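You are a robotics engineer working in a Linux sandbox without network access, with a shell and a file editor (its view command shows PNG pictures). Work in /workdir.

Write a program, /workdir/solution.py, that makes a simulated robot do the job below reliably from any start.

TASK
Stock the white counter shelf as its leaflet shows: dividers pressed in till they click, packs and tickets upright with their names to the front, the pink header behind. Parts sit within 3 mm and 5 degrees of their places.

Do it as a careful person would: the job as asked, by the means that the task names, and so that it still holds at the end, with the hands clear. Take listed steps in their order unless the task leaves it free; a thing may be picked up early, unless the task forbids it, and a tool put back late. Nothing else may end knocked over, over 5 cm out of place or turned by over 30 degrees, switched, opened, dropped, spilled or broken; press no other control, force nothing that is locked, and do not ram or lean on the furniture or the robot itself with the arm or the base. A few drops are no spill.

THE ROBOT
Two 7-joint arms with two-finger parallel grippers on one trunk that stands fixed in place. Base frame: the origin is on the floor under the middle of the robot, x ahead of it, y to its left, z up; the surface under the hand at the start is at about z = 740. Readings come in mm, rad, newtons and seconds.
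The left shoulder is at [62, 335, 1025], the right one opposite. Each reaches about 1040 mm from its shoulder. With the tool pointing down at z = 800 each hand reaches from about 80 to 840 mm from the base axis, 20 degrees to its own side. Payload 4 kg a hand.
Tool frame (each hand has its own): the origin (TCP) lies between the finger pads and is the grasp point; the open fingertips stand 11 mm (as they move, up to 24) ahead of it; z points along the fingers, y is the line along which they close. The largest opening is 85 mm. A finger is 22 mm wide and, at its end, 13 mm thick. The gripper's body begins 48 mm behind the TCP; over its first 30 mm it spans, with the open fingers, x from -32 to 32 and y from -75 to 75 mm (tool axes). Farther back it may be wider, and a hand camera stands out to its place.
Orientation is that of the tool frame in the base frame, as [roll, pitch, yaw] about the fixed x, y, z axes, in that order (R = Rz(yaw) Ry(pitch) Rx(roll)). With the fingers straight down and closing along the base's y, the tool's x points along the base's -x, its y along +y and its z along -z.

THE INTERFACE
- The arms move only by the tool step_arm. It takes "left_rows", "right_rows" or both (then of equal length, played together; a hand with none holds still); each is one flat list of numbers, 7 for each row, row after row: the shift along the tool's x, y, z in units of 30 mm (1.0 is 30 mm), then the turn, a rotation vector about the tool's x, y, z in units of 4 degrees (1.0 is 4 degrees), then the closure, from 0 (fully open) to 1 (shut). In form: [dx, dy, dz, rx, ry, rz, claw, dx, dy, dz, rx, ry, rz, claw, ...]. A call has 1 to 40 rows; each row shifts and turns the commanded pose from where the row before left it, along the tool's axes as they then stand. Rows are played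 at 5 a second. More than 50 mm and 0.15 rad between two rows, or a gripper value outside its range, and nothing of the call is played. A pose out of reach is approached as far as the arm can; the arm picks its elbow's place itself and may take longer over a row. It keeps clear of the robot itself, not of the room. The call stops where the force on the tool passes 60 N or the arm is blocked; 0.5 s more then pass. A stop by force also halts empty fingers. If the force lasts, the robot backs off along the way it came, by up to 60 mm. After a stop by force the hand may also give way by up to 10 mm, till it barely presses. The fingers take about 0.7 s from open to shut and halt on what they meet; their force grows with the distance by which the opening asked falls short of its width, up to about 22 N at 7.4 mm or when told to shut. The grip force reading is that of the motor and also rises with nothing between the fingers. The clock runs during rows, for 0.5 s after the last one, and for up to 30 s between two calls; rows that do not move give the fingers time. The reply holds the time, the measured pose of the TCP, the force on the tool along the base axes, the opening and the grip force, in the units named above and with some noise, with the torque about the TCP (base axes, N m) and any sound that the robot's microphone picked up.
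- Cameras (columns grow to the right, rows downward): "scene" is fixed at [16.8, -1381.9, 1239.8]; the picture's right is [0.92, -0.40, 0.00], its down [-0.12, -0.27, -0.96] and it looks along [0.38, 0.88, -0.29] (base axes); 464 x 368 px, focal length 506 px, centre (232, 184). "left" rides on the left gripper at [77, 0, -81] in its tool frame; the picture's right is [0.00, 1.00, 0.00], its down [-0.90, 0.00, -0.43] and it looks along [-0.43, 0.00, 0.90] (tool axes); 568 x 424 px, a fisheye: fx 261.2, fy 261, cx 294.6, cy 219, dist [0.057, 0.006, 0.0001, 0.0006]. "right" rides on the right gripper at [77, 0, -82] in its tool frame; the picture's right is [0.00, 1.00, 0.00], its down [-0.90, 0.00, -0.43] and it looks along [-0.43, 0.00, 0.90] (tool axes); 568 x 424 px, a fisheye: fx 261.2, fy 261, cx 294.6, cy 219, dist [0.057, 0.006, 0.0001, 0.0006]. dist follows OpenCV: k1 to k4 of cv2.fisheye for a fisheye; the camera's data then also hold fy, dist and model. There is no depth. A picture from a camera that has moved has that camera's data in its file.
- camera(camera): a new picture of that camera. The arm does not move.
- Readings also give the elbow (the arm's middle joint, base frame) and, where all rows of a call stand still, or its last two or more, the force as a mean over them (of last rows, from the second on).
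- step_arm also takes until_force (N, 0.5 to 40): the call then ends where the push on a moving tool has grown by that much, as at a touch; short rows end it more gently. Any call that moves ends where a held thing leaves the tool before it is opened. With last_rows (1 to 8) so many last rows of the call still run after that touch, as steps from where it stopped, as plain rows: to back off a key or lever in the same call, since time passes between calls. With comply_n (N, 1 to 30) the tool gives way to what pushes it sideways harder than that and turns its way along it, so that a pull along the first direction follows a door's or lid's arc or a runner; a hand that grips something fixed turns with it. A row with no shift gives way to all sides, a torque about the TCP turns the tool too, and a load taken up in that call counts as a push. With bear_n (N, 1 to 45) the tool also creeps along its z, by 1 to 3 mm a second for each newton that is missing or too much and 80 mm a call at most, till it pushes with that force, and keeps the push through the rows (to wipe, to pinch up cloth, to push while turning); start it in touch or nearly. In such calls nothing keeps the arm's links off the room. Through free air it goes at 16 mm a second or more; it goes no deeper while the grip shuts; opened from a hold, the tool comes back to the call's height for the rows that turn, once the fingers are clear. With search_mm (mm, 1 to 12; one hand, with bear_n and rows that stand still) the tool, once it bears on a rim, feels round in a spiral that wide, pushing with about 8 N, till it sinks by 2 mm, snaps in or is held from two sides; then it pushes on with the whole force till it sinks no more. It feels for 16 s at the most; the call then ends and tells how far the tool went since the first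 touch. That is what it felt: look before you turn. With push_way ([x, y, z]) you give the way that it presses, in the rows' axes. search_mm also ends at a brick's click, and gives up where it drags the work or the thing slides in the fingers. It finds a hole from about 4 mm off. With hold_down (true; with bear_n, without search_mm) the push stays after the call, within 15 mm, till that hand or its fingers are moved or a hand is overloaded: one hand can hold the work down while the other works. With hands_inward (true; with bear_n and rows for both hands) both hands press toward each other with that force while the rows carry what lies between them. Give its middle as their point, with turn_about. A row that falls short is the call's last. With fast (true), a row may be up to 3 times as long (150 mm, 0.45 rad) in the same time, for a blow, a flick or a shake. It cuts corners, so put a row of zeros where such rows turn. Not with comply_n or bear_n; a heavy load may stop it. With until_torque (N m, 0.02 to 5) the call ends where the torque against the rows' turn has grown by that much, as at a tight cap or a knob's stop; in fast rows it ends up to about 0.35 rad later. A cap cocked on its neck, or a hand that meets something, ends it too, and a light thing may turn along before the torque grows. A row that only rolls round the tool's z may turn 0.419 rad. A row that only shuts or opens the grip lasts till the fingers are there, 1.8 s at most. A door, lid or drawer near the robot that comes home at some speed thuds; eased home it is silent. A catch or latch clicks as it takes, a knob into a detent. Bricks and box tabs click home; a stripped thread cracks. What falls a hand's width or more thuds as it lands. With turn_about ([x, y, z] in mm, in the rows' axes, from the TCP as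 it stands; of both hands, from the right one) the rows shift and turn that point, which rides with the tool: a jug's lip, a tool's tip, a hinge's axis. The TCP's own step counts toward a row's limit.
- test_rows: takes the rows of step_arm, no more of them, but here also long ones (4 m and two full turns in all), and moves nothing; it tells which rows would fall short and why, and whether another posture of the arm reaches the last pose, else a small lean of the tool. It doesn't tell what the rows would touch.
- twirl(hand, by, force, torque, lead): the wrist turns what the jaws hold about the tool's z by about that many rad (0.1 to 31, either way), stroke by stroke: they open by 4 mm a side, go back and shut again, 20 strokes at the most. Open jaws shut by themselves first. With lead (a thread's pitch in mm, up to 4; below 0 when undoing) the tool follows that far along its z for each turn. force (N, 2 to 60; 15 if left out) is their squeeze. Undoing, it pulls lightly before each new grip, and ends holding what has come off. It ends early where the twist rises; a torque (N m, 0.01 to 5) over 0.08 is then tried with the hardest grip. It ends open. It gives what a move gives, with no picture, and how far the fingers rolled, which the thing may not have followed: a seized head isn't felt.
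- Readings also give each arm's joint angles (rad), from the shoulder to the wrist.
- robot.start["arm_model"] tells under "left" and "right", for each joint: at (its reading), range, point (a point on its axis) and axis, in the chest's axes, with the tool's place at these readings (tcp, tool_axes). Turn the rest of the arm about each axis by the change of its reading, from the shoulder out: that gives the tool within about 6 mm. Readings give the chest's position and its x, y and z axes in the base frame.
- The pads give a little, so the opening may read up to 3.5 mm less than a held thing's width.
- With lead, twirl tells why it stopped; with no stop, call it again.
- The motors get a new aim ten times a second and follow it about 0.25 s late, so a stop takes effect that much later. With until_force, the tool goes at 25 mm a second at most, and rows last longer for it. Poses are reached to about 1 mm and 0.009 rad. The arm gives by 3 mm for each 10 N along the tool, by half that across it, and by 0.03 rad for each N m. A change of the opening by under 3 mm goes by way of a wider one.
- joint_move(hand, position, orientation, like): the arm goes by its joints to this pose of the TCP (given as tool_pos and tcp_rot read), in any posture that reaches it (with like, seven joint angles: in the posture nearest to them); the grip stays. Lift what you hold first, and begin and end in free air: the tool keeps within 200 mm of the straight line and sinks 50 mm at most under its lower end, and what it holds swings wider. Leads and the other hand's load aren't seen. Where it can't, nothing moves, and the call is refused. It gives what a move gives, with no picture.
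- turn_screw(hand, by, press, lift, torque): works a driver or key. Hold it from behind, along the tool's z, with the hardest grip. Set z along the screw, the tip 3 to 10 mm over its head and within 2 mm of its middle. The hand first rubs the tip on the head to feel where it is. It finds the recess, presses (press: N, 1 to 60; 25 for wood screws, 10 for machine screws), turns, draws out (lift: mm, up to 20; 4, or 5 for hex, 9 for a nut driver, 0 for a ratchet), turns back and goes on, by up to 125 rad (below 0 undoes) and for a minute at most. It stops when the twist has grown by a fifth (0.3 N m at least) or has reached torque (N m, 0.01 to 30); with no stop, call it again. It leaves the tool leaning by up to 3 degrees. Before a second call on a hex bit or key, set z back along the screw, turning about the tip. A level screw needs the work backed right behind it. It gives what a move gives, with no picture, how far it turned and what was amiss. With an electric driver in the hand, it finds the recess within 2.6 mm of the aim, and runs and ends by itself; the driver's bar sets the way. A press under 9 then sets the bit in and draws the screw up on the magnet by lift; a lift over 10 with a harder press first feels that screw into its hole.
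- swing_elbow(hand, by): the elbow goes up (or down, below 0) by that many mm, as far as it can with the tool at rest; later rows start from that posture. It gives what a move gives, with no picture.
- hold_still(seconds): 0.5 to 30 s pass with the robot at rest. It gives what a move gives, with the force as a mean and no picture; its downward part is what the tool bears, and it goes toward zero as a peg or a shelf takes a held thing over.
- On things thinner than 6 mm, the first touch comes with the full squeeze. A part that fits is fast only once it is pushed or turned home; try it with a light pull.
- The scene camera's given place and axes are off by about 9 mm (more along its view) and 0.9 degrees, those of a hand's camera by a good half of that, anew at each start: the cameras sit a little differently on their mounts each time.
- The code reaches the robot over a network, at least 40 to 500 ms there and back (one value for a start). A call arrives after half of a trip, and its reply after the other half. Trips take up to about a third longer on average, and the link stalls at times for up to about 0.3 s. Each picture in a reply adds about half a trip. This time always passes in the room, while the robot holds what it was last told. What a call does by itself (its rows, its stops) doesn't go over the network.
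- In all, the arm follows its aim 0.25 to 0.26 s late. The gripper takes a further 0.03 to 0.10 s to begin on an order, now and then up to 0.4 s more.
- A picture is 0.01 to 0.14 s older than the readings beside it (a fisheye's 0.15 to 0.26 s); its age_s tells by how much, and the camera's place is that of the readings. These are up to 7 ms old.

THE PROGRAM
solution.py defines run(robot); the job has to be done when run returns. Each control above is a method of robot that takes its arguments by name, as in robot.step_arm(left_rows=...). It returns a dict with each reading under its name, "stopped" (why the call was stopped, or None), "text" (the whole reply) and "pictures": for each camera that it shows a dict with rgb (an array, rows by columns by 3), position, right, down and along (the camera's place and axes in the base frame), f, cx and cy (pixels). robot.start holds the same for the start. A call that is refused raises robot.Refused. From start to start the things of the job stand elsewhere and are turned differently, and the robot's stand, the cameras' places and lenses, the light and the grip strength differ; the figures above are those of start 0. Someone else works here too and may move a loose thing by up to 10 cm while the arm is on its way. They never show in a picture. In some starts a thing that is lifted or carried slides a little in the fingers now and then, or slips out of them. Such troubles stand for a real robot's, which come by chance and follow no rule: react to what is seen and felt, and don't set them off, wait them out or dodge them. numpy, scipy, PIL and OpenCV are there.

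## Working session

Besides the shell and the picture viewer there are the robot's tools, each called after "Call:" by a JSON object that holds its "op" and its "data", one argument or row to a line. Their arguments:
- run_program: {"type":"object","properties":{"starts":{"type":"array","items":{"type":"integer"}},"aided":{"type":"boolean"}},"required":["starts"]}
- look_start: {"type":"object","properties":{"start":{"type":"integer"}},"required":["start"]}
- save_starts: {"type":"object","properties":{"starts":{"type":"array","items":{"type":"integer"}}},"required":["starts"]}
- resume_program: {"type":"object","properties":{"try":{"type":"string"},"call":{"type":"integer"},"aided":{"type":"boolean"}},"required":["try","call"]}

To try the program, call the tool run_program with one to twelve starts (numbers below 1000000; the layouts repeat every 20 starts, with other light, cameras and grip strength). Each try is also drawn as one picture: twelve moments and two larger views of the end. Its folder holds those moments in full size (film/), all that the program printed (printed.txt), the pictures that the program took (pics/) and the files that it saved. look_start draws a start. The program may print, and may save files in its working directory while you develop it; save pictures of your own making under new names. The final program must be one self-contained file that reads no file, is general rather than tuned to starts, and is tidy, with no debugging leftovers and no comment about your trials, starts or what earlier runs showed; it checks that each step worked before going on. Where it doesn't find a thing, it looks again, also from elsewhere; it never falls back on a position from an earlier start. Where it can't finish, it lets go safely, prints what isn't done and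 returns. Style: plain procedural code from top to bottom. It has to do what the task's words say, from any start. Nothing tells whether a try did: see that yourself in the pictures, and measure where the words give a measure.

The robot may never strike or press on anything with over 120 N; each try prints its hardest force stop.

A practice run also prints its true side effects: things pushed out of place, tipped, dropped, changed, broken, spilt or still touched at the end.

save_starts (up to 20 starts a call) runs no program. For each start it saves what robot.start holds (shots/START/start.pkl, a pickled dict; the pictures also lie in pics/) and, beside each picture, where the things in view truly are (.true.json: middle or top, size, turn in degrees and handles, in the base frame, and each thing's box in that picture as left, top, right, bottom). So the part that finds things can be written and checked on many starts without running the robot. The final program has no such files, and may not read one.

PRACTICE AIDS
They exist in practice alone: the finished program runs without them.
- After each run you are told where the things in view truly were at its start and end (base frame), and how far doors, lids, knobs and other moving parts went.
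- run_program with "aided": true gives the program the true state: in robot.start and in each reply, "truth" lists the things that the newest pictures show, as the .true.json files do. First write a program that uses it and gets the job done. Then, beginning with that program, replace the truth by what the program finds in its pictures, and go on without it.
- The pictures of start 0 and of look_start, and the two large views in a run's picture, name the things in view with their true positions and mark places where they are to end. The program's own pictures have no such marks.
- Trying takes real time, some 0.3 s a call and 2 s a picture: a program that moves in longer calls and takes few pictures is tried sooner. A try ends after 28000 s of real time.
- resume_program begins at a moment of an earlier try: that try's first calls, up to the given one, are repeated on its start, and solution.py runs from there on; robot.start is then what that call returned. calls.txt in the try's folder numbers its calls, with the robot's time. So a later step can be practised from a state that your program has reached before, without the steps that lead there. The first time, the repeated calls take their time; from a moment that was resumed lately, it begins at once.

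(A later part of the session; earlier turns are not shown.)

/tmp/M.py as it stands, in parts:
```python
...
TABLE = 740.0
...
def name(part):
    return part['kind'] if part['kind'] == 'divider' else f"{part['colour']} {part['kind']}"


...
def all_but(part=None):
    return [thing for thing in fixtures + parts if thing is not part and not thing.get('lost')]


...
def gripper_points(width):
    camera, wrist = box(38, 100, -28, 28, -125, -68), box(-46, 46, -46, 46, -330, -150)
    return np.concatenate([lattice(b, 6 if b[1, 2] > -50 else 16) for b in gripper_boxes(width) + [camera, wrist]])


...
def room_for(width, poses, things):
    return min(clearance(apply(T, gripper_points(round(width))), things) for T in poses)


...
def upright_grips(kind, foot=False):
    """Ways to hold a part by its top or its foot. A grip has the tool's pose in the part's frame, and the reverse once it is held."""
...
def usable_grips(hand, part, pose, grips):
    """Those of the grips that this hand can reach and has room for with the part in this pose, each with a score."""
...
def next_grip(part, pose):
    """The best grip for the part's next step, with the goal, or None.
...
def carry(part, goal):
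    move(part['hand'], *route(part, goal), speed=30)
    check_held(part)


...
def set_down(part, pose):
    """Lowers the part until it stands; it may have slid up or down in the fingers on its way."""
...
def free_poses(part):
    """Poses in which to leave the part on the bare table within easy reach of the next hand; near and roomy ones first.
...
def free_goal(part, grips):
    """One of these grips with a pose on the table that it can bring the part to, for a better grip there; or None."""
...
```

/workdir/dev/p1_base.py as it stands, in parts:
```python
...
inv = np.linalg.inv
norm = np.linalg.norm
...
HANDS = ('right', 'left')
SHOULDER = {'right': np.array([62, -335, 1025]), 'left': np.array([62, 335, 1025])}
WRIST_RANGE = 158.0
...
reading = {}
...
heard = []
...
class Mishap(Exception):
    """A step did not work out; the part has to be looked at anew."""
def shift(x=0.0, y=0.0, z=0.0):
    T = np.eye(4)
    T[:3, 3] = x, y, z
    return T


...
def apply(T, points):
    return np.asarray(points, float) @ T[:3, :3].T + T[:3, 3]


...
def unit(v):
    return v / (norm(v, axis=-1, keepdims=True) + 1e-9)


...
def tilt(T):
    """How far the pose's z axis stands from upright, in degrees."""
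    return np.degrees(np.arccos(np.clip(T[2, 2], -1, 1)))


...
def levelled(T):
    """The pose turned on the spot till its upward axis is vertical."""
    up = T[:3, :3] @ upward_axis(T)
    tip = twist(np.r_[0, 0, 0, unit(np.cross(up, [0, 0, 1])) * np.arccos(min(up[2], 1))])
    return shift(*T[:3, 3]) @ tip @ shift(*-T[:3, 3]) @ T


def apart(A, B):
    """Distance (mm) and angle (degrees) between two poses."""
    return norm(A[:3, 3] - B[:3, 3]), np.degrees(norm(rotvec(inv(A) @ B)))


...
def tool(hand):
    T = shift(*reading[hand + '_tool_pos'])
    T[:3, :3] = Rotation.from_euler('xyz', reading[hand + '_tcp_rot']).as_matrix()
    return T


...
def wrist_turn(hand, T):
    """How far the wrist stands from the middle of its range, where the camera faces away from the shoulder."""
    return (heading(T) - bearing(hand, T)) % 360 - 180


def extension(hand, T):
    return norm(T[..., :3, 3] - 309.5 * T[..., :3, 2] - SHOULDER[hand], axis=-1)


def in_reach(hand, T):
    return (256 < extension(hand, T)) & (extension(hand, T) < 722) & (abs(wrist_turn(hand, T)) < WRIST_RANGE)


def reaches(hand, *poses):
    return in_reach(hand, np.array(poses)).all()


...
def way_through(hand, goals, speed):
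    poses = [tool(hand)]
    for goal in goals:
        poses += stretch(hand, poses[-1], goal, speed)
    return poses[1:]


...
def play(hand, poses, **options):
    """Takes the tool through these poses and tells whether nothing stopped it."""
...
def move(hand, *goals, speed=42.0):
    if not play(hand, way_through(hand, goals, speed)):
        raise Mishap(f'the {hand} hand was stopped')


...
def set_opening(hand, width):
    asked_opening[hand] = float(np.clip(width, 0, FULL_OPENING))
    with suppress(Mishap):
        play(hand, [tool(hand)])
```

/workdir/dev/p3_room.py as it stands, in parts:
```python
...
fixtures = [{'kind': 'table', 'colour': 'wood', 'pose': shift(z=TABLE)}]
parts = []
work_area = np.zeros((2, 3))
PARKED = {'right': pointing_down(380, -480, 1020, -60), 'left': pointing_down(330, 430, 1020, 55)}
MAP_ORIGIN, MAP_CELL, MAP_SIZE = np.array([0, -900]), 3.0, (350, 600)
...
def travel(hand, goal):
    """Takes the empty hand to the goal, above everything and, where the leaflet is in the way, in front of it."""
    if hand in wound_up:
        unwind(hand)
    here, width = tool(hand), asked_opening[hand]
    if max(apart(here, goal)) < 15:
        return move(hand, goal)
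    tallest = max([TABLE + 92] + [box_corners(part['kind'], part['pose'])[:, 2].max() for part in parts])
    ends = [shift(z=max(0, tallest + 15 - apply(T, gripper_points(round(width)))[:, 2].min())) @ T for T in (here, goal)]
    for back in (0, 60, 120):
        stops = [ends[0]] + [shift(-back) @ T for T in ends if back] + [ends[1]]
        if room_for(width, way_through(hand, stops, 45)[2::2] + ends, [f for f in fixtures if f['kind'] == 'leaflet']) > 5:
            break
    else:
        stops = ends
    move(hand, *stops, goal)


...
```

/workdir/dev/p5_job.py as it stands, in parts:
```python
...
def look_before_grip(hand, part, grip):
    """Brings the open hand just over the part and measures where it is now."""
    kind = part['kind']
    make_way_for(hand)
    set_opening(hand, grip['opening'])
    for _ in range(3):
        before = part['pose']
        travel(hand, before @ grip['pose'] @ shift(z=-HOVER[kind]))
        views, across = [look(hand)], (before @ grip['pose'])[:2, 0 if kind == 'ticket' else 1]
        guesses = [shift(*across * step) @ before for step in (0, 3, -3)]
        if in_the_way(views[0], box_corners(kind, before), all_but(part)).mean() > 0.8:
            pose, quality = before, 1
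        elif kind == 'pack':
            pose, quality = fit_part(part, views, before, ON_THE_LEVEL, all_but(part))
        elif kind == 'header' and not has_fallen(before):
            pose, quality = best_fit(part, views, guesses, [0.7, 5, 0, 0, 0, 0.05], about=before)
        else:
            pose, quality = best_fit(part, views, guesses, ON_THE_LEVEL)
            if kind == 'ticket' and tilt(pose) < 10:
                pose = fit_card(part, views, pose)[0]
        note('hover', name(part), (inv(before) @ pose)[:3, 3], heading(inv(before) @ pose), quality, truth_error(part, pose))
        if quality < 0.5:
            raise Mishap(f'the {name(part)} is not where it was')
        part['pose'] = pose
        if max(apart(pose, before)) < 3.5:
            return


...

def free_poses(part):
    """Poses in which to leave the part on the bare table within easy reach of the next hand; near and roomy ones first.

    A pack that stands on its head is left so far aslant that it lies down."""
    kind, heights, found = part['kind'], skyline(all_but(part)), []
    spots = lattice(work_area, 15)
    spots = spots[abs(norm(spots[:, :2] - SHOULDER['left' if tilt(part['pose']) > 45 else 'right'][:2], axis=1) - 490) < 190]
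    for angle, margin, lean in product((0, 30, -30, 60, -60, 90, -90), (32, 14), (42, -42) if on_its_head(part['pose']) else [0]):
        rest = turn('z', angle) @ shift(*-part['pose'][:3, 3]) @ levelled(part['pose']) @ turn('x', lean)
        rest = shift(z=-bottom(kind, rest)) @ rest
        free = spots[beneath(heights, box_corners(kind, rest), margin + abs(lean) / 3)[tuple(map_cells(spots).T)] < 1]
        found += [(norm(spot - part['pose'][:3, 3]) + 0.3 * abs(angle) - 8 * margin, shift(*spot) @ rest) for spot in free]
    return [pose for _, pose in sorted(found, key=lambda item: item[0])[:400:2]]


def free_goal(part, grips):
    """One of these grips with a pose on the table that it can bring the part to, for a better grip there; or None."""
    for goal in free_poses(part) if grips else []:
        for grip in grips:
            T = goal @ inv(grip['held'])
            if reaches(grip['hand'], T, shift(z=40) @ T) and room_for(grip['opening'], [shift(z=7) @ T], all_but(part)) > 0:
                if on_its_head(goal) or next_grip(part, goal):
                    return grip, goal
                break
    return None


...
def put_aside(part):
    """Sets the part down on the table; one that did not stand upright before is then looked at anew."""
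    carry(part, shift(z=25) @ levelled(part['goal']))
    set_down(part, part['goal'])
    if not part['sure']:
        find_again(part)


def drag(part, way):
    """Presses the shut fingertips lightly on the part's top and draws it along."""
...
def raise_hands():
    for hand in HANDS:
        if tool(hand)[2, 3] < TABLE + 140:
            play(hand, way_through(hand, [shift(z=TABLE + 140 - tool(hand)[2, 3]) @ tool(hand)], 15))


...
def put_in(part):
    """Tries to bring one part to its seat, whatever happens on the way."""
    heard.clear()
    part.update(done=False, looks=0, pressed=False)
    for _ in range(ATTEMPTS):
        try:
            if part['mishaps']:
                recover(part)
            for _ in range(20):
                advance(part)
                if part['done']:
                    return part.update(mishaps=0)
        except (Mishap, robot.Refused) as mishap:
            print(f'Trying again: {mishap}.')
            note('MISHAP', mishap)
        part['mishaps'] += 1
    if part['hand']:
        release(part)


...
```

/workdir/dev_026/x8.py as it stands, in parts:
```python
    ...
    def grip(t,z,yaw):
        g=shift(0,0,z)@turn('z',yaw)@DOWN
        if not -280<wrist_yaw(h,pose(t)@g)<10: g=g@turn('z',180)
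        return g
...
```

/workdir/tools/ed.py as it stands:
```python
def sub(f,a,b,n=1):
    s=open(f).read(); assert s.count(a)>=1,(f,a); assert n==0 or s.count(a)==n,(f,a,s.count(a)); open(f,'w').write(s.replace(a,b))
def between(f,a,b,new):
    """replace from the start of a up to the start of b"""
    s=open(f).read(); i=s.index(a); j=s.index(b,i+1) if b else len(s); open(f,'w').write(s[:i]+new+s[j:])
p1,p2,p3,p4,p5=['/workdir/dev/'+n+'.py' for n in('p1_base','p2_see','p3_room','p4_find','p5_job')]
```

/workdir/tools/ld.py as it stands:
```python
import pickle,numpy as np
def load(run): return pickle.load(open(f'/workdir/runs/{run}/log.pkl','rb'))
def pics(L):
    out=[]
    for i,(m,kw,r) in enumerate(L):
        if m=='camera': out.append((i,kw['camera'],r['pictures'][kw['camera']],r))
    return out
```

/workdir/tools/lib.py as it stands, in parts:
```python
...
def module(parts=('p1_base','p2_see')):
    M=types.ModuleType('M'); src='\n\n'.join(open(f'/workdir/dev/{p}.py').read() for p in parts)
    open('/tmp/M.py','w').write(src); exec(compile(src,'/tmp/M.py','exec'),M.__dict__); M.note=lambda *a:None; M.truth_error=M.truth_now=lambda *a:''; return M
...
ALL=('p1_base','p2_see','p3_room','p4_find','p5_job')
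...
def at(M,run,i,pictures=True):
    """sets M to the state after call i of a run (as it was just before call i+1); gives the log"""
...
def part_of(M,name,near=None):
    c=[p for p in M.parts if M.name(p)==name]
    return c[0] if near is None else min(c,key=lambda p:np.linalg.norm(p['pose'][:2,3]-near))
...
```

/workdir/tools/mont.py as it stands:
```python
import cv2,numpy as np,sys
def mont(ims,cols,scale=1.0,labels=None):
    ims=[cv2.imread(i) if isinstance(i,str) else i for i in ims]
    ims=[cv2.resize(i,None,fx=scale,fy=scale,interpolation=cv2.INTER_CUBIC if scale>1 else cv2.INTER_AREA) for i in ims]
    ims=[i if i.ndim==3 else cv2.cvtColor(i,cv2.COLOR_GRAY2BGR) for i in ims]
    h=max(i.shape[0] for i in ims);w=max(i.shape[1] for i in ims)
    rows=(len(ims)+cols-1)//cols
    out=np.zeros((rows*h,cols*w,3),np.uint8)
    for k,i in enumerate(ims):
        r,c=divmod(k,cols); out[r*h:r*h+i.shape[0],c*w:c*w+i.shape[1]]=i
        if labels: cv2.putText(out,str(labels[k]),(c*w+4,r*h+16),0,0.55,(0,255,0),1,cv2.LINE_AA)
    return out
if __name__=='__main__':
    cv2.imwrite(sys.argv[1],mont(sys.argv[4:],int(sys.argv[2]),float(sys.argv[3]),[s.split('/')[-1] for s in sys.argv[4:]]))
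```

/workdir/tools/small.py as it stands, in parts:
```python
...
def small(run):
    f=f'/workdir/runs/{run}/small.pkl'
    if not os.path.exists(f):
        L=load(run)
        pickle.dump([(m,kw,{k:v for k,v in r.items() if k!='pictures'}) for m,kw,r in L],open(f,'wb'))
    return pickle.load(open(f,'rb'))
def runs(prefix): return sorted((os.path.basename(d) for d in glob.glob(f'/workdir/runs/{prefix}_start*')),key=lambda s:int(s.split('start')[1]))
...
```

```bash
cd /workdir; grep -n "PRACTICE\|MISHAP\|again\|hover black\|set down" runs/028_start7/notes.txt | cut -c1-170 | tail -42; echo; grep -n "MISHAP" -B6 -A6 runs/028_start99/notes.txt | cut -c1-170; cd tools; cat > t71.py <<'E'
from lib import *
M=module(ALL);run=sys.argv[1];L=load(run)
for i in range(int(sys.argv[2]),int(sys.argv[3])+1):
    m,k,r=L[i];h='left' if 'left_rows' in k or k.get('hand')=='left' else 'right'
    if h+'_tool_pos' not in r or m=='camera': print(i,m,r.get('refused',''));continue
    M.reading.update(r);T=M.tool(h)
    print(i,m,h,len(k.get(h+'_rows',[]))//7,T[:3,3].round(),'z',T[:3,2].round(2),'ext %.0f wt %.0f'%(M.extension(h,T),M.wrist_turn(h,T)),np.round(r[h+'_joint angles'],2),r['stopped'] or '',[l[:150] for l in r['text'].split('\n') if not l.startswith(('t:','left','right','chest','taken','stops so'))])
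E
python t71.py 028_start93 227 240; python t71.py 028_start93 404 416
```

```text
187:[511] set down True [0.59, -0.07, -12.0] T[1.7, 0.2, 0.2] y-0 t0
192:[525] hover black pack [-1.15, -2.19, 0.0] 0.22 0.69 T[2.3, 0.9, 0.2] y0 t0
195:[539] set down True [-0.53, 0.44, -0.16] T[1.7, 0.7, 0.2] y-0 t0
200:[550] PRACTICE TOPPLE yellow pack
204:[566] set down True [-0.43, 1.89, 2.84] T[-1.1, 1.5, 3.0] y-0 t42
209:[577] again yellow pack [402.01, 185.08, 762.0] 89.12 90.0 0.78 T[-0.9, 0.0, 0.0] y-0 t90
213:[584] MISHAP the left hand fell short
215:[591] set down True [-0.18, -0.0, -0.39] T[-1.9, -0.0, -0.9] y-1 t90
220:[606] again yellow pack [409.11, 170.65, 762.0] 88.85 90.0 0.81 T[-1.3, 0.0, 0.1] y0 t90
227:[637] set down True [0.07, 0.59, 0.46] T[-0.6, 0.8, 0.2] y1 t0
232:[651] again yellow pack [422.47, 154.73, 775.75] -0.6 0.0 0.82 T[-0.5, 1.3, 0.2] y-0 t0
236:[670] set down True [0.24, 0.53, -0.1] T[-0.9, 0.2, 0.2] y1 t0
244:[694] set down True [-0.75, 0.38, 0.0] T[-1.6, 0.3, 0.2] y1 t0
252:[720] set down True [-0.0, 0.4, 0.3] T[-0.0, 0.2, 0.2] y-0 t0
256:[739] set down True [0.33, 0.08, 0.1] T[0.2, -0.2, 0.2] y1 t0
265:[761] again black pack [306.56, -192.07, 762.0] 149.18 90.0 0.6 T[0.6, 0.0, -1.1] y30 t90
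266:[765] hover black pack [-1.24, 0.0, -0.47] 0.0 0.43 T[1.8, 0.0, -0.6] y29 t90
267:[765] MISHAP the black pack is not where it was
272:[776] again black pack [306.62, -192.09, 762.0] 149.15 90.0 0.6 T[0.7, 0.0, -1.1] y30 t90
276:[785] again black pack [306.66, -191.96, 762.0] -1.69 90.0 0.6 T[0.7, 0.0, -0.9] y1 t90
277:[789] hover black pack [-1.15, 0.0, -0.39] -0.0 0.42 T[1.8, 0.0, -0.6] y-0 t90
278:[789] MISHAP the black pack is not where it was
283:[800] again black pack [306.63, -192.08, 762.0] 149.26 90.0 0.6 T[0.7, 0.0, -1.1] y30 t90
284:[804] hover black pack [-1.21, 0.0, 0.14] 0.0 0.41 T[1.9, 0.0, -1.2] y29 t90
285:[804] MISHAP the black pack is not where it was
290:[815] again black pack [306.7, -191.83, 762.0] 148.95 90.0 0.61 T[0.7, 0.0, -0.8] y30 t90
291:[819] hover black pack [-1.24, 0.0, -0.06] 0.0 0.43 T[2.0, 0.0, -0.8] y29 t90
292:[819] MISHAP the black pack is not where it was
297:[830] again black pack [306.67, -192.06, 762.0] 148.89 90.0 0.59 T[0.7, 0.0, -1.0] y30 t90
301:[839] again black pack [306.73, -192.07, 762.0] -1.68 90.0 0.61 T[0.8, 0.0, -1.0] y1 t90
302:[843] hover black pack [-1.38, 0.0, -0.26] -0.0 0.42 T[2.1, 0.0, -0.8] y0 t90
303:[843] MISHAP the black pack is not where it was
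308:[854] again black pack [306.65, -191.92, 762.0] 148.94 90.0 0.61 T[0.7, 0.0, -0.9] y30 t90
309:[858] hover black pack [-0.98, 0.0, -0.4] 0.0 0.39 T[1.6, 0.0, -0.5] y29 t90
310:[858] MISHAP the black pack is not where it was
315:[869] again black pack [306.61, -191.98, 762.0] 148.99 90.0 0.59 T[0.6, 0.0, -1.0] y30 t90
319:[878] again black pack [306.54, -192.01, 762.0] 149.3 90.0 0.61 T[0.6, 0.0, -1.0] y30 t90
320:[882] hover black pack [-1.46, 0.0, -0.07] 0.0 0.45 T[2.0, 0.0, -0.9] y29 t90
321:[882] MISHAP the black pack is not where it was
326:[893] again black pack [306.73, -191.87, 762.0] 149.13 90.0 0.61 T[0.8, 0.0, -0.8] y30 t90
327:[897] hover black pack [-1.47, 0.0, 0.15] 0.0 0.43 T[2.2, 0.0, -1.0] y29 t90
328:[897] MISHAP the black pack is not where it was

71-[184] hover white pack [2.34, 0.0, -0.23] -0.0 0.88 T[-1.8, 0.0, 0.7] y-1 t90
72-[187] closed white pack left [0.48, 0.06, 0.21] 71.5 [-0.2, 0.6, 0.5]
73-[187] route white pack [366.14, -55.97] 49.54 78.0 78.0
74-[188]    >>  ['heard: pop']
75-[193] meeting [420.0, -20.0, 890.0] 0 [18.0, 0.0, 38.0] -133.83 -37.22
76-[200] closed white pack right [-1.14, -1.81, 4.6] 0.0 [2.4, -9.8, 6.5]
77:[203] MISHAP the fingers missed the white pack
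78-[204] route white pack [366.14, -159.62] 81.0 49.6 49.6
79-[211] set down True [0.29, 15.55, -0.88] T[7.7, -0.0, -1.0] y2 t91
80-[215] REFUSED joint_move it found no way there; nothing moved
81-[231] neighbours []
82-[231] match white pack False [324.84, -262.55, 775.75] 47.74 0.0 0.69 0.32 [1.42, 0.78, 1.19, 1.32, 1.52, 1.26, 0.97, 1.02]
83-[231] match white pack False [330.41, -262.54, 762.0] 2.47 90.0 0.94 0.79 [2.39, 1.98, 2.58, 1.84, 1.87, 1.6, 1.84, 1.48]
227 step_arm left 25 [ 345. -226.  845.] z [ 0. -0. -1.] ext 640 wt -26 [ 1.58  1.34  1.62  1.09  1.75 -1.72 -2.06]  []
228 step_arm left 40 [ 331. -226.  834.] z [ 0.35  0.   -0.93] ext 592 wt -25 [ 1.86  1.48  1.79  1.33  1.79 -1.49 -2.08]  []
229 step_arm left 40 [ 321. -226.  825.] z [ 0.63  0.01 -0.78] ext 570 wt -24 [ 1.8   1.99  2.57  1.42  1.34 -1.86 -2.23]  []
230 step_arm left 3 [ 321. -226.  825.] z [ 0.63  0.01 -0.78] ext 570 wt -24 [ 1.8   1.99  2.57  1.42  1.34 -1.86 -2.23]  []
231 step_arm left 6 [ 321. -226.  825.] z [ 0.63  0.01 -0.78] ext 570 wt -24 [ 1.8   1.99  2.57  1.42  1.34 -1.86 -2.23]  []
232 step_arm left 6 [ 321. -226.  825.] z [ 0.63  0.01 -0.78] ext 570 wt -24 [ 1.8   1.99  2.57  1.42  1.34 -1.86 -2.23]  []
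233 step_arm left 6 [ 321. -226.  825.] z [ 0.63  0.01 -0.78] ext 570 wt -24 [ 1.8   1.99  2.57  1.42  1.34 -1.86 -2.23]  []
234 step_arm left 6 [ 321. -226.  825.] z [ 0.63  0.01 -0.78] ext 570 wt -24 [ 1.8   1.99  2.57  1.42  1.34 -1.86 -2.23]  []
235 step_arm left 24 [ 321. -226.  825.] z [ 0.63  0.01 -0.78] ext 569 wt -24 [ 1.8   1.99  2.57  1.42  1.34 -1.86 -2.23]  []
236 step_arm left 2 [ 321. -226.  825.] z [ 0.63  0.01 -0.78] ext 569 wt -24 [ 1.8   1.99  2.57  1.42  1.34 -1.86 -2.23]  []
237 step_arm left 8 [ 321. -226.  879.] z [ 0.63  0.01 -0.77] ext 575 wt -24 [ 1.83  1.87  2.52  1.4   1.45 -1.84 -2.16]  []
238 step_arm left 24 [ 343. -226.  845.] z [ 0.    0.01 -1.  ] ext 643 wt -26 [ 1.58  1.37  1.68  1.07  1.7  -1.76 -2.06]  []
239 step_arm left 40 [ 331. -227.  834.] z [ 0.35  0.01 -0.94] ext 594 wt -25 [ 1.85  1.5   1.83  1.32  1.75 -1.53 -2.08]  []
240 step_arm left 40 [ 320. -226.  825.] z [ 0.63  0.02 -0.78] ext 571 wt -24 [ 1.81  1.98  2.55  1.42  1.35 -1.86 -2.23]  []
404 step_arm right 2 [468. 222. 822.] z [ 0.55 -0.37 -0.75] ext 714 wt 2 [ 1.3   1.31  0.32  0.54  0.4   1.49 -0.28]  []
405 step_arm right 3 [468. 223. 822.] z [ 0.55 -0.38 -0.74] ext 715 wt 2 [ 1.3   1.31  0.33  0.52  0.4   1.5  -0.28]  []
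406 step_arm right 21 [468. 224. 806.] z [ 0.55 -0.38 -0.74] ext 715 wt 2 [ 1.3   1.34  0.33  0.53  0.4   1.48 -0.3 ] stopped in row 20 (right hand): the force on the tool changed by as much as was asked; the commanded pose now lies on the row's line, as far along as the tool got ["stopped in row 20 (right hand): the force on the tool changed by as much as was asked; the commanded pose now lies on the row's line, as far along as "]
407 step_arm right 5 [468. 224. 806.] z [ 0.55 -0.38 -0.74] ext 715 wt 2 [ 1.3   1.34  0.33  0.52  0.4   1.48 -0.3 ] stopped in row 5 (right hand): the force on the tool changed by as much as was asked; the commanded pose now lies on the row's line, as far along as the tool got ["stopped in row 5 (right hand): the force on the tool changed by as much as was asked; the commanded pose now lies on the row's line, as far along as t"]
408 step_arm right 2 [468. 224. 806.] z [ 0.55 -0.38 -0.74] ext 715 wt 2 [ 1.3   1.34  0.33  0.52  0.4   1.48 -0.3 ]  []
409 step_arm right 9 [456. 232. 822.] z [ 0.55 -0.38 -0.74] ext 720 wt 1 [ 1.31  1.34  0.32  0.48  0.4   1.54 -0.29]  []
410 step_arm right 9 [456. 232. 822.] z [ 0.55 -0.38 -0.74] ext 720 wt 0 [ 1.31  1.34  0.32  0.48  0.4   1.54 -0.29]  []
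411 step_arm right 9 [456. 232. 822.] z [ 0.55 -0.38 -0.74] ext 720 wt 0 [ 1.31  1.34  0.32  0.48  0.4   1.54 -0.29]  []
412 step_arm right 9 [456. 232. 822.] z [ 0.55 -0.38 -0.74] ext 720 wt 0 [ 1.31  1.34  0.32  0.48  0.4   1.54 -0.29]  []
413 step_arm right 2 [456. 232. 822.] z [ 0.55 -0.38 -0.74] ext 720 wt 0 [ 1.31  1.34  0.32  0.48  0.4   1.54 -0.29]  []
414 step_arm right 35 [456. 232. 822.] z [ 0.55 -0.38 -0.74] ext 720 wt 0 [ 1.31  1.34  0.32  0.48  0.4   1.54 -0.29]  []
415 joint_move right 0 [ 380. -480. 1020.] z [ 0.  0. -1.] ext 463 wt 144 [-0.39  0.14  0.06  1.79 -0.01  1.21  2.54]  []
416 step_arm right 3 [ 380. -480. 1021.] z [ 0.  0. -1.] ext 464 wt 145 [-0.39  0.14  0.06  1.79 -0.01  1.21  2.55]  []
```

```bash
cd /workdir/tools; cat > t72.py <<'E'
from lib import *
M=module(ALL);L=at(M,'028_start4',482)
for p in M.parts: print(M.name(p),p['pose'][:3,3].round(),round(M.tilt(p['pose'])),p['done'],p['hand'],p.get('lost'))
p=part_of(M,'black pack',[544,311]);print(M.work_area)
print(M.next_grip(p,p['pose']))
G=[g for h in M.HANDS for g in M.usable_grips(h,p,p['pose'],M.upright_grips('pack'))];print(len(G),[(g['hand'],round(g['score'],1)) for g in G])
for g in M.upright_grips('pack')[:6]:
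    T=p['pose']@g['pose'];print(M.extension('left',T),M.wrist_turn('left',T),M.room_for(g['opening'],[T],M.all_but(p)))
F=M.free_poses(p);print(len(F))
print(M.free_goal(p,G))
E
python t72.py; python - <<'E'
import re,glob,numpy as np,ast
R={}
for f in sorted(glob.glob('/workdir/runs/02[1-8]*/notes.txt')):
    for l in open(f):
        m=re.match(r'\[\d+\] hover (.*?) (\[.*?\]) (\S+) (\S+) T(\[.*?\]) \S+ t(\d+)',l)
        if m: R.setdefault((m[1].split()[-1],np.linalg.norm(ast.literal_eval(m[5]))>8),[]).append(float(m[4]))
for k,v in sorted(R.items()): print(k,len(v),np.round(sorted(v)[:12] if not k[1] else sorted(v)[-12:],2))
E
```

```text
white pack [600.  52. 796.] 0 True None False
yellow pack [491. 192. 781.] 138 False None None
blue pack [ 599. -140.  796.] 0 True None None
black pack [544. 312. 776.] 0 False None None
white pack [ 402. -183.  806.] 180 False None False
yellow pack [600. -45. 796.] 0 True None None
blue pack [ 541. -139.  796.] 0 False None None
black pack [ 599. -235.  796.] 0 True None None
pink header [ 393. -426.  779.] 0 False None None
yellow ticket [387. 197. 766.] 0 False None None
black ticket [387. 122. 766.] 0 False None None
white ticket [387.  47. 766.] 0 False None None
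blue ticket [387. -28. 766.] 0 False None None
divider [571.   5. 777.] 0 True None None
divider [571. -91. 777.] 0 True None None
divider [ 570. -187.  777.] 0 True None None
[[ 402.305 -483.06   740.   ]
 [ 640.838  311.59   740.   ]]
('divider', np.False_) 55 [0.89 0.96 0.96 0.96 0.96 0.97 0.97 0.97 0.97 0.97 0.97 0.97]
('divider', np.True_) 22 [1. 1. 1. 1. 1. 1. 1. 1. 1. 1. 1. 1.]
('header', np.False_) 29 [0.66 0.8  0.81 0.81 0.83 0.88 0.89 0.93 0.95 0.97 0.97 0.98]
('pack', np.False_) 276 [0.39 0.39 0.41 0.42 0.42 0.43 0.43 0.43 0.44 0.44 0.45 0.47]
('pack', np.True_) 6 [0.   0.   0.   0.   0.13 0.4 ]
('ticket', np.False_) 104 [0.72 0.8  0.82 0.82 0.83 0.84 0.84 0.88 0.88 0.89 0.89 0.89]Traceback (most recent call last):
  File "/workdir/tools/t72.py", line 5, in <module>
    print(M.next_grip(p,p['pose']))
          ~~~~~~~~~~~^^^^^^^^^^^^^
  File "/tmp/M.py", line 1347, in next_grip
    for grip, seat in product(usable_grips('right', part, pose, upright_grips(kind)), seats(part)):
                                                                                      ~~~~~^^^^^^
  File "/tmp/M.py", line 1637, in seats
    seat = shelf['pose'] @ shift(*part['place'])
                           ~~~~~^^^^^^^^^^^^^^^^
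TypeError: M.shift() argument after * must be an iterable, not NoneType
```

```bash
cd /workdir/tools; sed -i "s/482)/486)/" t72.py; python t72.py | tail -12; cd ..; grep -h "hover.*pack" runs/02[1-8]*/notes.txt | awk '{for(i=1;i<=NF;i++) if($i ~ /^T/){print $(i-1), $0; break}}' | sort -n | head -50 | cut -c1-120 | grep -v t90
```

```text
[[ 402.305 -483.06   740.   ]
 [ 640.838  311.59   740.   ]]
None
30 [('left', np.float64(9.4)), ('left', np.float64(9.5)), ('left', np.float64(9.2)), ('left', np.float64(9.3)), ('left', np.float64(9.1)), ('left', np.float64(9.2)), ('left', np.float64(9.1)), ('left', np.float64(9.2)), ('left', np.float64(8.9)), ('left', np.float64(9.0)), ('left', np.float64(8.8)), ('left', np.float64(8.9)), ('left', np.float64(8.8)), ('left', np.float64(8.9)), ('left', np.float64(8.6)), ('left', np.float64(8.7)), ('left', np.float64(8.5)), ('left', np.float64(8.6)), ('left', np.float64(8.5)), ('left', np.float64(8.6)), ('left', np.float64(8.3)), ('left', np.float64(8.4)), ('left', np.float64(8.2)), ('left', np.float64(8.3)), ('left', np.float64(8.2)), ('left', np.float64(8.3)), ('left', np.float64(8.0)), ('left', np.float64(8.1)), ('left', np.float64(7.9)), ('left', np.float64(8.0))]
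492.0936132377418 -111.92092879971976 55.22500610053726
492.0936132377418 68.07907120028023 55.22500610053726
492.0936132377418 -111.92092879971976 53.45943480203289
492.0936132377418 68.07907120028023 53.45943480203289
492.0936132377418 -111.92092879971976 52.36673086804012
492.0936132377418 68.07907120028023 52.36673086804012
200
None
-0.04 [505] hover yellow pack [0.0, -0.0, 0.0] -0.0 0.0 -0.04 T[-52.7, 58.1, 0.2] y-1 t0
-0.0 [222] hover black pack [0.0, 0.0, 0.0] 0.0 0.0 -0.0 T[16.6, -93.6, 0.2] y-3 t0
0.0 [158] hover black pack [0.0, 0.0, 0.0] -0.0 0.0 T[32.3, 55.3, 0.2] y-1 t0
0.0 [168] hover yellow pack [0.0, 0.0, 0.0] 0.0 0.0 T[-5.6, 100.1, 0.2] y-7 t0
0.0 [206] hover black pack [0.0, -0.0, 0.0] 0.0 0.0 T[69.5, 47.5, 0.2] y1 t0
0.0 [237] hover yellow pack [0.0, 0.0, 0.0] -0.0 0.0 T[-18.1, 67.2, 0.2] y-1 t0
0.13 [158] hover white pack [-6.59, 6.63, 0.0] 4.17 0.13 T[70.7, -3.0, 0.2] y-4 t0
0.32 [281] hover black pack [0.69, -0.03, 0.0] 0.12 0.71 0.32 T[-1.0, 0.3, 0.2] y-0 t0
0.37 [273] hover black pack [0.12, -0.09, 0.0] -0.25 0.74 0.37 T[1.0, 0.4, 0.2] y0 t0
0.39 [644] hover black pack [-0.25, 0.2, 0.0] 0.32 0.84 0.39 T[0.2, 0.6, 0.2] y-1 t0
0.4 [265] hover black pack [6.52, -0.91, 0.0] -0.15 0.4 T[0.0, -25.8, 0.2] y-0 t0
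0.43 [428] hover black pack [-0.03, 0.08, 0.0] -0.18 0.78 0.43 T[-1.6, 0.3, 0.2] y-0 t0
0.44 [444] hover black pack [-1.47, 0.48, -0.0] -0.03 0.7 0.44 T[-0.4, -0.9, 0.3] y-0 t0
0.45 [432] hover black pack [-0.11, -0.0, 0.0] -0.08 0.86 0.45 T[0.9, 0.4, 0.2] y0 t0
0.46 [171] hover black pack [-0.53, 0.25, 0.0] 0.13 0.82 0.46 T[-0.1, 0.3, 0.2] y0 t0
0.46 [244] hover black pack [0.82, -0.26, 0.0] 0.58 0.68 0.46 T[0.1, 0.3, 0.2] y-1 t0
0.47 [199] hover black pack [-0.29, 0.01, 0.0] 0.13 0.82 0.47 T[0.8, -0.9, 0.2] y-1 t0
0.47 [225] hover black pack [-0.01, 0.31, 0.0] 0.03 0.74 0.47 T[0.7, 0.4, 0.2] y0 t0
0.48 [156] hover black pack [-0.12, 0.28, 0.0] 0.04 0.7 0.48 T[0.9, 0.7, 0.2] y0 t0
0.48 [229] hover black pack [0.47, 0.13, 0.0] -0.02 0.8 0.48 T[-0.6, -0.3, 0.2] y0 t0
0.48 [263] hover black pack [0.83, 0.14, 0.0] -0.16 0.73 0.48 T[-0.8, 0.9, 0.2] y1 t0
0.51 [176] hover black pack [-0.17, -0.08, 0.0] 0.37 0.84 0.51 T[0.3, -0.3, 0.2] y-1 t0
0.51 [476] hover black pack [0.07, -0.11, 0.0] -0.23 0.65 0.51 T[-1.3, -0.2, 0.2] y0 t0
0.52 [239] hover black pack [-0.59, 0.18, 0.0] 0.25 0.71 0.52 T[1.4, -0.0, 0.2] y-0 t0
0.52 [419] hover black pack [-0.19, 1.66, 0.0] -0.27 0.79 0.52 T[-1.5, -1.0, 0.2] y-0 t0
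0.52 [515] hover black pack [0.17, 1.62, 0.0] -0.04 0.66 0.52 T[-0.5, 0.1, 0.2] y0 t0
0.52 [520] hover black pack [2.48, -1.29, 0.0] -0.08 0.85 0.52 T[0.2, 1.0, 0.2] y-0 t0
0.52 [535] hover black pack [0.11, -0.08, 0.0] -0.11 0.85 0.52 T[-0.6, -0.5, 0.2] y0 t0
0.53 [244] hover black pack [0.16, 0.08, 0.0] -0.14 0.82 0.53 T[-0.7, 1.0, 0.2] y0 t0
0.53 [313] hover black pack [0.64, -2.05, 0.0] -0.13 0.83 0.53 T[-0.1, 0.2, 0.2] y0 t0
0.53 [388] hover black pack [-0.66, 1.09, 0.0] -0.1 0.87 0.53 T[-0.1, -0.9, 0.2] y-0 t0
0.54 [309] hover black pack [-2.66, 0.4, 0.0] 0.59 0.7 0.54 T[0.9, -0.2, 0.2] y0 t0
0.54 [322] hover black pack [-0.54, 0.25, 0.0] -0.2 0.71 0.54 T[-0.1, 0.1, 0.2] y0 t0
0.54 [480] hover black pack [0.86, 0.43, 0.0] 0.02 0.71 0.54 T[-1.4, -1.0, 0.2] y-0 t0
0.55 [626] hover black pack [1.43, 0.48, 0.0] -0.02 0.82 0.55 T[-0.1, 0.8, 0.2] y-0 t0
0.56 [361] hover yellow pack [-0.76, 0.12, 0.0] -0.24 0.83 0.56 T[0.4, 1.0, 0.2] y0 t0
0.6 [468] hover black pack [-2.59, 1.16, 0.0] 0.12 0.84 0.6 T[0.9, -0.6, 0.2] y-0 t0
```

```bash
cd /workdir/tools; cat >> t72.py <<'E'
from collections import Counter
C=Counter()
for goal in F:
    why='reach'
    for g in G[:24]:
        T=goal@M.inv(g['held'])
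        if M.reaches(g['hand'],T,M.shift(z=40)@T):
            why='room'
            if M.room_for(g['opening'],[M.shift(z=7)@T],M.all_but(p))>0:
                why='ok' if M.next_grip(p,goal) else 'next';break
    C[why,tuple((goal[:2,3]//30*30).astype(int).tolist())]+=1
print(C)
E
python t72.py | tail -1
```

```text
Counter({('reach', (510, -420)): 16, ('reach', (570, -420)): 16, ('reach', (600, -420)): 14, ('reach', (510, -450)): 14, ('reach', (540, -420)): 12, ('reach', (570, -450)): 12, ('reach', (600, -450)): 12, ('reach', (510, -390)): 11, ('reach', (600, -390)): 11, ('reach', (480, -420)): 10, ('reach', (540, -450)): 10, ('reach', (480, -450)): 10, ('reach', (480, -390)): 9, ('reach', (540, -390)): 9, ('reach', (570, -390)): 9, ('reach', (630, -450)): 6, ('reach', (630, -420)): 4, ('reach', (540, -480)): 4, ('reach', (630, -390)): 2, ('next', (390, -300)): 2, ('reach', (570, -480)): 2, ('reach', (510, -480)): 2, ('reach', (600, -360)): 1, ('reach', (600, -480)): 1, ('reach', (480, -480)): 1})
```

```bash
cd /workdir/tools; python - <<'E'
from ed import *
sub(p1,"""    return (256 < extension(hand, T)) & (extension(hand, T) < 722) & (abs(wrist_turn(hand, T)) < WRIST_RANGE)
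""","""    off_the_trunk = wrist(T)[..., 0] > 200
    return (abs(extension(hand, T) - 489) < 233) & (abs(wrist_turn(hand, T)) < WRIST_RANGE) & off_the_trunk
""")
between(p1,"def extension","def in_reach",'''def wrist(T):
    return T[..., :3, 3] - 309.5 * T[..., :3, 2]


def extension(hand, T):
    return norm(wrist(T) - SHOULDER[hand], axis=-1)


def raised(hand, T, by):
    """The pose lifted, and drawn toward the shoulder as far as the arm needs for that."""
    arm = wrist(T) + [0, 0, by] - SHOULDER[hand]
    return shift(*unit(arm[:2]) * min(0, np.sqrt(722 ** 2 - arm[2] ** 2) - norm(arm[:2])), by) @ T


''')
sub(p3,"ends = [shift(z=max(0, tallest + 15 - apply(T, gripper_points(round(width)))[:, 2].min())) @ T for T in (here, goal)]",
       "ends = [raised(hand, T, max(0, tallest + 15 - apply(T, gripper_points(round(width)))[:, 2].min())) for T in (here, goal)]")
sub(p5,"""            play(hand, way_through(hand, [shift(z=TABLE + 140 - tool(hand)[2, 3]) @ tool(hand)], 15))
""","""            with suppress(Mishap):
                move(hand, raised(hand, tool(hand), TABLE + 140 - tool(hand)[2, 3]), speed=15)
""")
sub(p5,"""        if quality < 0.5:
            raise Mishap(f'the {name(part)} is not where it was')
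        part['pose'] = pose
        if max(apart(pose, before)) < 3.5:
            return
""","""        agrees = max(apart(pose, before)) < 3.5
        if quality < (0.3 if agrees else 0.5):
            raise Mishap(f'the {name(part)} is not where it was')
        part['pose'] = pose
        if agrees:
            return
""")
sub(p5,'''def free_poses(part):
    """Poses in which to leave the part on the bare table within easy reach of the next hand; near and roomy ones first.
''','''def free_poses(part, hands):
    """Poses in which these hands can leave the part on the bare table for the next hand; near and roomy ones first.
''')
sub(p5,"""    spots = spots[abs(norm(spots[:, :2] - SHOULDER['left' if tilt(part['pose']) > 45 else 'right'][:2], axis=1) - 490) < 190]
""","""    handy = {hand: abs(norm((spots - SHOULDER[hand])[:, :2], axis=1) - 490) < 190 for hand in HANDS}
    spots = spots[handy['left' if tilt(part['pose']) > 45 else 'right'] & np.any([handy[hand] for hand in hands], 0)]
    for spot in shunned:
        spots = spots[norm(spots[:, :2] - spot, axis=1) > 40]
""")
sub(p5,"for goal in free_poses(part) if grips else []:","for goal in free_poses(part, {grip['hand'] for grip in grips}) if grips else []:")
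sub(p5,"""            if reaches(grip['hand'], T, shift(z=40) @ T) and room_for(grip['opening'], [shift(z=7) @ T], all_but(part)) > 0:
""","""            reached = reaches(grip['hand'], T, shift(z=40) @ T, T @ shift(z=-40), shift(z=40) @ levelled(goal) @ inv(grip['held']))
            if reached and room_for(grip['opening'], [shift(z=7) @ T], all_but(part)) > 0:
""")
sub(p5,'''    """Sets the part down on the table; one that did not stand upright before is then looked at anew."""
    carry(part, shift(z=25) @ levelled(part['goal']))
    set_down(part, part['goal'])
''','''    """Sets the part down on the table; one that did not stand upright before is then looked at anew.

    A spot where that fails is not tried again for this part."""
    shunned.append(part['goal'][:2, 3])
    carry(part, shift(z=25) @ levelled(part['goal']))
    set_down(part, part['goal'])
    shunned.pop()
''')
sub(p3,"parts = []\n","parts = []\nshunned = []\n")
sub(p5,"    heard.clear()\n","    heard.clear()\n    shunned.clear()\n")
E
sed -i 's/M.free_poses(p)/M.free_poses(p,["left"])/' t72.py; python t72.py | tail -8; grep -n "fell short" -B4 ../runs/028_start7/notes.txt | cut -c1-150;  python t71.py 028_start7 578 586;  python t71.py 028_start4 207 212; python t71.py 028_start4 279 282
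```

```text
492.0936132377418 68.07907120028023 55.22500610053726
492.0936132377418 -111.92092879971976 53.45943480203289
492.0936132377418 68.07907120028023 53.45943480203289
492.0936132377418 -111.92092879971976 52.36673086804012
492.0936132377418 68.07907120028023 52.36673086804012
0
None
Counter()
209-[577] again yellow pack [402.01, 185.08, 762.0] 89.12 90.0 0.78 T[-0.9, 0.0, 0.0] y-0 t90
210-[581] hover yellow pack [-0.33, 0.0, 1.79] 0.0 0.84 T[-0.6, 0.0, -1.8] y0 t90
211-[583] closed yellow pack left [0.37, 0.12, 0.1] 71.6 [0.2, -0.1, -0.5]
212-[583] route yellow pack [408.11, 140.4] 49.69 81.0 81.0
213:[584] MISHAP the left hand fell short
578 step_arm right 36 [ 380. -479. 1020.] z [-0.  0. -1.] ext 464 wt 144 [-0.53  0.15 -0.1   1.79  0.02  1.21  2.51]  []
579 step_arm left 2 [ 331.  430. 1021.] z [ 0. -0. -1.] ext 418 wt -145 [ 1.28 -0.34  1.32  1.98  0.34  1.26  2.11]  []
580 step_arm left 23 [402. 158. 811.] z [-0.  0. -1.] ext 395 wt -64 [ 2.96 -0.71  2.28  2.07  0.81  0.74  0.39]  []
581 camera 
582 step_arm left 12 [400. 160. 774.] z [-0.  0. -1.] ext 385 wt -64 [ 2.99 -0.79  2.32  2.1   0.96  0.69  0.26]  []
583 step_arm left 2 [400. 160. 774.] z [-0.  0. -1.] ext 385 wt -64 [ 2.99 -0.79  2.32  2.1   0.96  0.69  0.26]  []
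584 step_arm left 37 [415.  37. 855.] z [-0.  0. -1.] ext 482 wt -51 [ 3.06 -1.22  1.56  1.77  1.22  1.51 -0.1 ]  []
585 step_arm left 2 [414.  37. 855.] z [-0.  0. -1.] ext 482 wt -50 [ 3.06 -1.22  1.56  1.77  1.22  1.51 -0.1 ]  []
586 step_arm left 6 [414.  38. 880.] z [-0.  0. -1.] ext 490 wt -50 [ 3.06 -1.18  1.53  1.74  1.18  1.54 -0.08]  []
207 step_arm left 2 [ 402. -138.  814.] z [ 0.01 -0.   -1.  ] ext 589 wt 55 [ 0.98  0.86  0.08  1.31 -0.07  0.97 -0.9 ]  []
208 step_arm left 39 [ 402. -183.  844.] z [-0.  0. -1.] ext 634 wt 146 [ 1.18  0.93  0.46  1.1  -0.39  1.19 -2.31]  []
209 step_arm left 40 [ 390. -183.  834.] z [ 0.35  0.   -0.94] ext 572 wt 148 [ 1.52  0.9   0.68  1.41 -0.26  0.8  -2.5 ]  []
210 step_arm left 40 [ 382. -183.  825.] z [ 0.58  0.   -0.82] ext 540 wt 148 [ 1.64  0.91  0.59  1.55  0.24  0.61 -3.04]  []
211 step_arm left 3 [ 382. -183.  825.] z [ 0.58  0.   -0.82] ext 539 wt 148 [ 1.64  0.91  0.59  1.55  0.24  0.61 -3.04]  []
212 step_arm left 2 [ 382. -183.  825.] z [ 0.58  0.   -0.82] ext 539 wt 148 [ 1.64  0.91  0.59  1.55  0.24  0.61 -3.04]  []
279 step_arm right 9 [470. 206. 806.] z [ 0.55 -0.39 -0.74] ext 704 wt 2 [ 1.16  1.3  -0.2   0.62  0.89  1.53 -0.47] stopped in row 5 (right hand): the force on the tool changed by as much as was asked; the commanded pose now lies on the row's line, as far along as the tool got ["stopped in row 5 (right hand): the force on the tool changed by as much as was asked; the commanded pose now lies on the row's line, as far along as t"]
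280 step_arm right 2 [470. 206. 806.] z [ 0.55 -0.39 -0.74] ext 703 wt 2 [ 1.16  1.29 -0.2   0.63  0.89  1.53 -0.47]  []
281 step_arm right 9 [456. 216. 825.] z [ 0.55 -0.39 -0.74] ext 708 wt 1 [ 1.19  1.29 -0.2   0.58  0.88  1.58 -0.45]  []
282 step_arm right 8 [456. 216. 825.] z [ 0.55 -0.39 -0.74] ext 708 wt 1 [ 1.19  1.29 -0.2   0.58  0.88  1.58 -0.45]  []
```

```bash
cd /workdir/tools; cat small.py | head -30; cat > t73.py <<'E'
from small import *
import numpy as np,re
np.set_printoptions(suppress=True,precision=2,linewidth=200)
for run in runs('02[2-8]'):
    try: L=small(run)
    except Exception as e: continue
    out=[]
    for h in('left','right'):
        J=np.array([r[h+'_joint angles'] for m,k,r in L if h+'_joint angles' in r]);P=np.array([r[h+'_tool_pos'] for m,k,r in L if h+'_joint angles' in r])
        low=P[:,2]<900
        out.append('%s neg j2 %3d  max|j1| %.2f  max|j3| %.2f j6<0 %3d'%(h,(J[low,1]<-.05).sum(),abs(J[:,0]).max(),abs(J[:,2]).max(),(J[low,5]<0).sum()))
    t=open(f'/workdir/runs/{run}/notes.txt').read()
    print(run,*out,re.findall(r'\[(\d+)\] MISHAP the (\w+) hand fell short',t)[:6])
E
python t73.py
```

```text
import sys,glob,os,pickle
from ld import *
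def small(run):
    f=f'/workdir/runs/{run}/small.pkl'
    if not os.path.exists(f):
        L=load(run)
        pickle.dump([(m,kw,{k:v for k,v in r.items() if k!='pictures'}) for m,kw,r in L],open(f,'wb'))
    return pickle.load(open(f,'rb'))
def runs(prefix): return sorted((os.path.basename(d) for d in glob.glob(f'/workdir/runs/{prefix}_start*')),key=lambda s:int(s.split('start')[1]))
if __name__=='__main__':
    for r in runs(sys.argv[1]): print(r,len(small(r)))
022_start2 left neg j2   0  max|j1| 1.13  max|j3| 1.38 j6<0   0 right neg j2   0  max|j1| 1.40  max|j3| 1.78 j6<0   0 []
023_start3 left neg j2   0  max|j1| 1.72  max|j3| 2.04 j6<0   9 right neg j2   0  max|j1| 1.29  max|j3| 1.29 j6<0   0 []
028_start4 left neg j2   0  max|j1| 2.07  max|j3| 2.09 j6<0   7 right neg j2   0  max|j1| 1.66  max|j3| 1.47 j6<0   0 [('211', 'left'), ('216', 'left'), ('221', 'left'), ('226', 'left'), ('281', 'right'), ('282', 'right')]
022_start5 left neg j2   0  max|j1| 1.10  max|j3| 1.32 j6<0   0 right neg j2   0  max|j1| 1.42  max|j3| 1.40 j6<0   0 []
023_start6 left neg j2   0  max|j1| 1.72  max|j3| 1.51 j6<0   0 right neg j2   0  max|j1| 1.28  max|j3| 1.12 j6<0   0 []
028_start7 left neg j2  13  max|j1| 3.06  max|j3| 2.32 j6<0   0 right neg j2   0  max|j1| 1.63  max|j3| 1.74 j6<0   0 [('584', 'left')]
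022_start8 left neg j2   0  max|j1| 1.12  max|j3| 1.11 j6<0   0 right neg j2   0  max|j1| 1.20  max|j3| 1.26 j6<0   0 []
023_start10 left neg j2   0  max|j1| 1.10  max|j3| 1.28 j6<0   0 right neg j2   0  max|j1| 1.57  max|j3| 1.16 j6<0   0 []
023_start12 left neg j2   0  max|j1| 0.89  max|j3| 0.80 j6<0   0 right neg j2   0  max|j1| 1.31  max|j3| 1.30 j6<0   0 []
022_start13 left neg j2   0  max|j1| 1.12  max|j3| 1.01 j6<0   0 right neg j2   0  max|j1| 1.44  max|j3| 1.59 j6<0   2 []
022_start14 left neg j2   0  max|j1| 1.13  max|j3| 2.01 j6<0   7 right neg j2   0  max|j1| 1.37  max|j3| 1.24 j6<0   0 []
022_start15 left neg j2   0  max|j1| 1.64  max|j3| 1.72 j6<0   9 right neg j2   0  max|j1| 1.71  max|j3| 1.62 j6<0   2 []
023_start15 left neg j2   0  max|j1| 1.25  max|j3| 1.02 j6<0   0 right neg j2   0  max|j1| 1.54  max|j3| 1.41 j6<0   0 []
022_start17 left neg j2   0  max|j1| 1.70  max|j3| 1.66 j6<0   6 right neg j2   0  max|j1| 1.41  max|j3| 1.35 j6<0   0 []
022_start18 left neg j2   0  max|j1| 1.08  max|j3| 1.06 j6<0   0 right neg j2   0  max|j1| 1.40  max|j3| 1.76 j6<0   2 []
023_start19 left neg j2   0  max|j1| 1.72  max|j3| 1.62 j6<0   0 right neg j2   0  max|j1| 1.62  max|j3| 1.50 j6<0   0 []
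024_start60 left neg j2   0  max|j1| 1.14  max|j3| 1.01 j6<0   0 right neg j2   0  max|j1| 1.43  max|j3| 1.09 j6<0   3 []
024_start61 left neg j2   0  max|j1| 1.07  max|j3| 1.23 j6<0   0 right neg j2   0  max|j1| 1.28  max|j3| 1.26 j6<0   2 []
024_start62 left neg j2   0  max|j1| 1.03  max|j3| 1.26 j6<0   0 right neg j2   0  max|j1| 1.42  max|j3| 1.79 j6<0   0 []
024_start63 left neg j2   0  max|j1| 0.98  max|j3| 1.02 j6<0   0 right neg j2   0  max|j1| 1.20  max|j3| 1.44 j6<0   0 []
024_start64 left neg j2   0  max|j1| 0.98  max|j3| 1.18 j6<0   0 right neg j2   0  max|j1| 1.43  max|j3| 1.45 j6<0   0 []
024_start65 left neg j2   0  max|j1| 1.00  max|j3| 1.13 j6<0   0 right neg j2   0  max|j1| 1.24  max|j3| 1.00 j6<0   0 []
024_start66 left neg j2   0  max|j1| 0.96  max|j3| 1.09 j6<0   0 right neg j2   0  max|j1| 1.36  max|j3| 1.19 j6<0   0 []
024_start67 left neg j2   0  max|j1| 1.17  max|j3| 1.23 j6<0   0 right neg j2   0  max|j1| 1.35  max|j3| 1.20 j6<0   3 []
024_start68 left neg j2   0  max|j1| 0.97  max|j3| 1.07 j6<0   0 right neg j2   0  max|j1| 1.35  max|j3| 1.15 j6<0   0 []
024_start69 left neg j2   0  max|j1| 1.19  max|j3| 1.07 j6<0   0 right neg j2   0  max|j1| 1.44  max|j3| 1.25 j6<0   3 []
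025_start70 left neg j2   0  max|j1| 1.75  max|j3| 1.50 j6<0   0 right neg j2   0  max|j1| 1.48  max|j3| 1.81 j6<0   3 []
025_start71 left neg j2   0  max|j1| 1.17  max|j3| 0.98 j6<0   0 right neg j2   0  max|j1| 1.49  max|j3| 1.50 j6<0   5 []
025_start73 left neg j2   0  max|j1| 1.17  max|j3| 1.14 j6<0   0 right neg j2   0  max|j1| 1.42  max|j3| 1.27 j6<0   2 []
025_start74 left neg j2   0  max|j1| 1.56  max|j3| 1.18 j6<0   0 right neg j2   0  max|j1| 1.42  max|j3| 1.35 j6<0   0 []
025_start76 left neg j2   4  max|j1| 2.66  max|j3| 2.57 j6<0   0 right neg j2   0  max|j1| 1.43  max|j3| 1.61 j6<0   1 [('403', 'left')]
025_start77 left neg j2   0  max|j1| 1.64  max|j3| 1.73 j6<0   0 right neg j2   0  max|j1| 1.42  max|j3| 1.20 j6<0   0 []
025_start78 left neg j2   0  max|j1| 1.56  max|j3| 2.01 j6<0  24 right neg j2   0  max|j1| 1.43  max|j3| 1.64 j6<0   2 []
025_start79 left neg j2   0  max|j1| 1.62  max|j3| 1.77 j6<0   0 right neg j2   0  max|j1| 1.47  max|j3| 2.26 j6<0   6 []
027_start93 left neg j2   0  max|j1| 1.16  max|j3| 1.11 j6<0   0 right neg j2   0  max|j1| 1.44  max|j3| 1.04 j6<0   0 []
028_start93 left neg j2   0  max|j1| 1.86  max|j3| 2.58 j6<0  65 right neg j2   0  max|j1| 1.63  max|j3| 1.94 j6<0   3 [('235', 'left'), ('246', 'left'), ('257', 'left'), ('268', 'left'), ('409', 'right'), ('410', 'right')]
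027_start98 left neg j2   0  max|j1| 1.14  max|j3| 1.19 j6<0   0 right neg j2   0  max|j1| 1.41  max|j3| 1.72 j6<0   2 []
027_start99 left neg j2   0  max|j1| 1.21  max|j3| 0.96 j6<0   0 right neg j2   0  max|j1| 1.67  max|j3| 1.33 j6<0   6 []
028_start99 left neg j2  17  max|j1| 2.49  max|j3| 2.97 j6<0  33 right neg j2   0  max|j1| 1.49  max|j3| 1.93 j6<0  10 []
```

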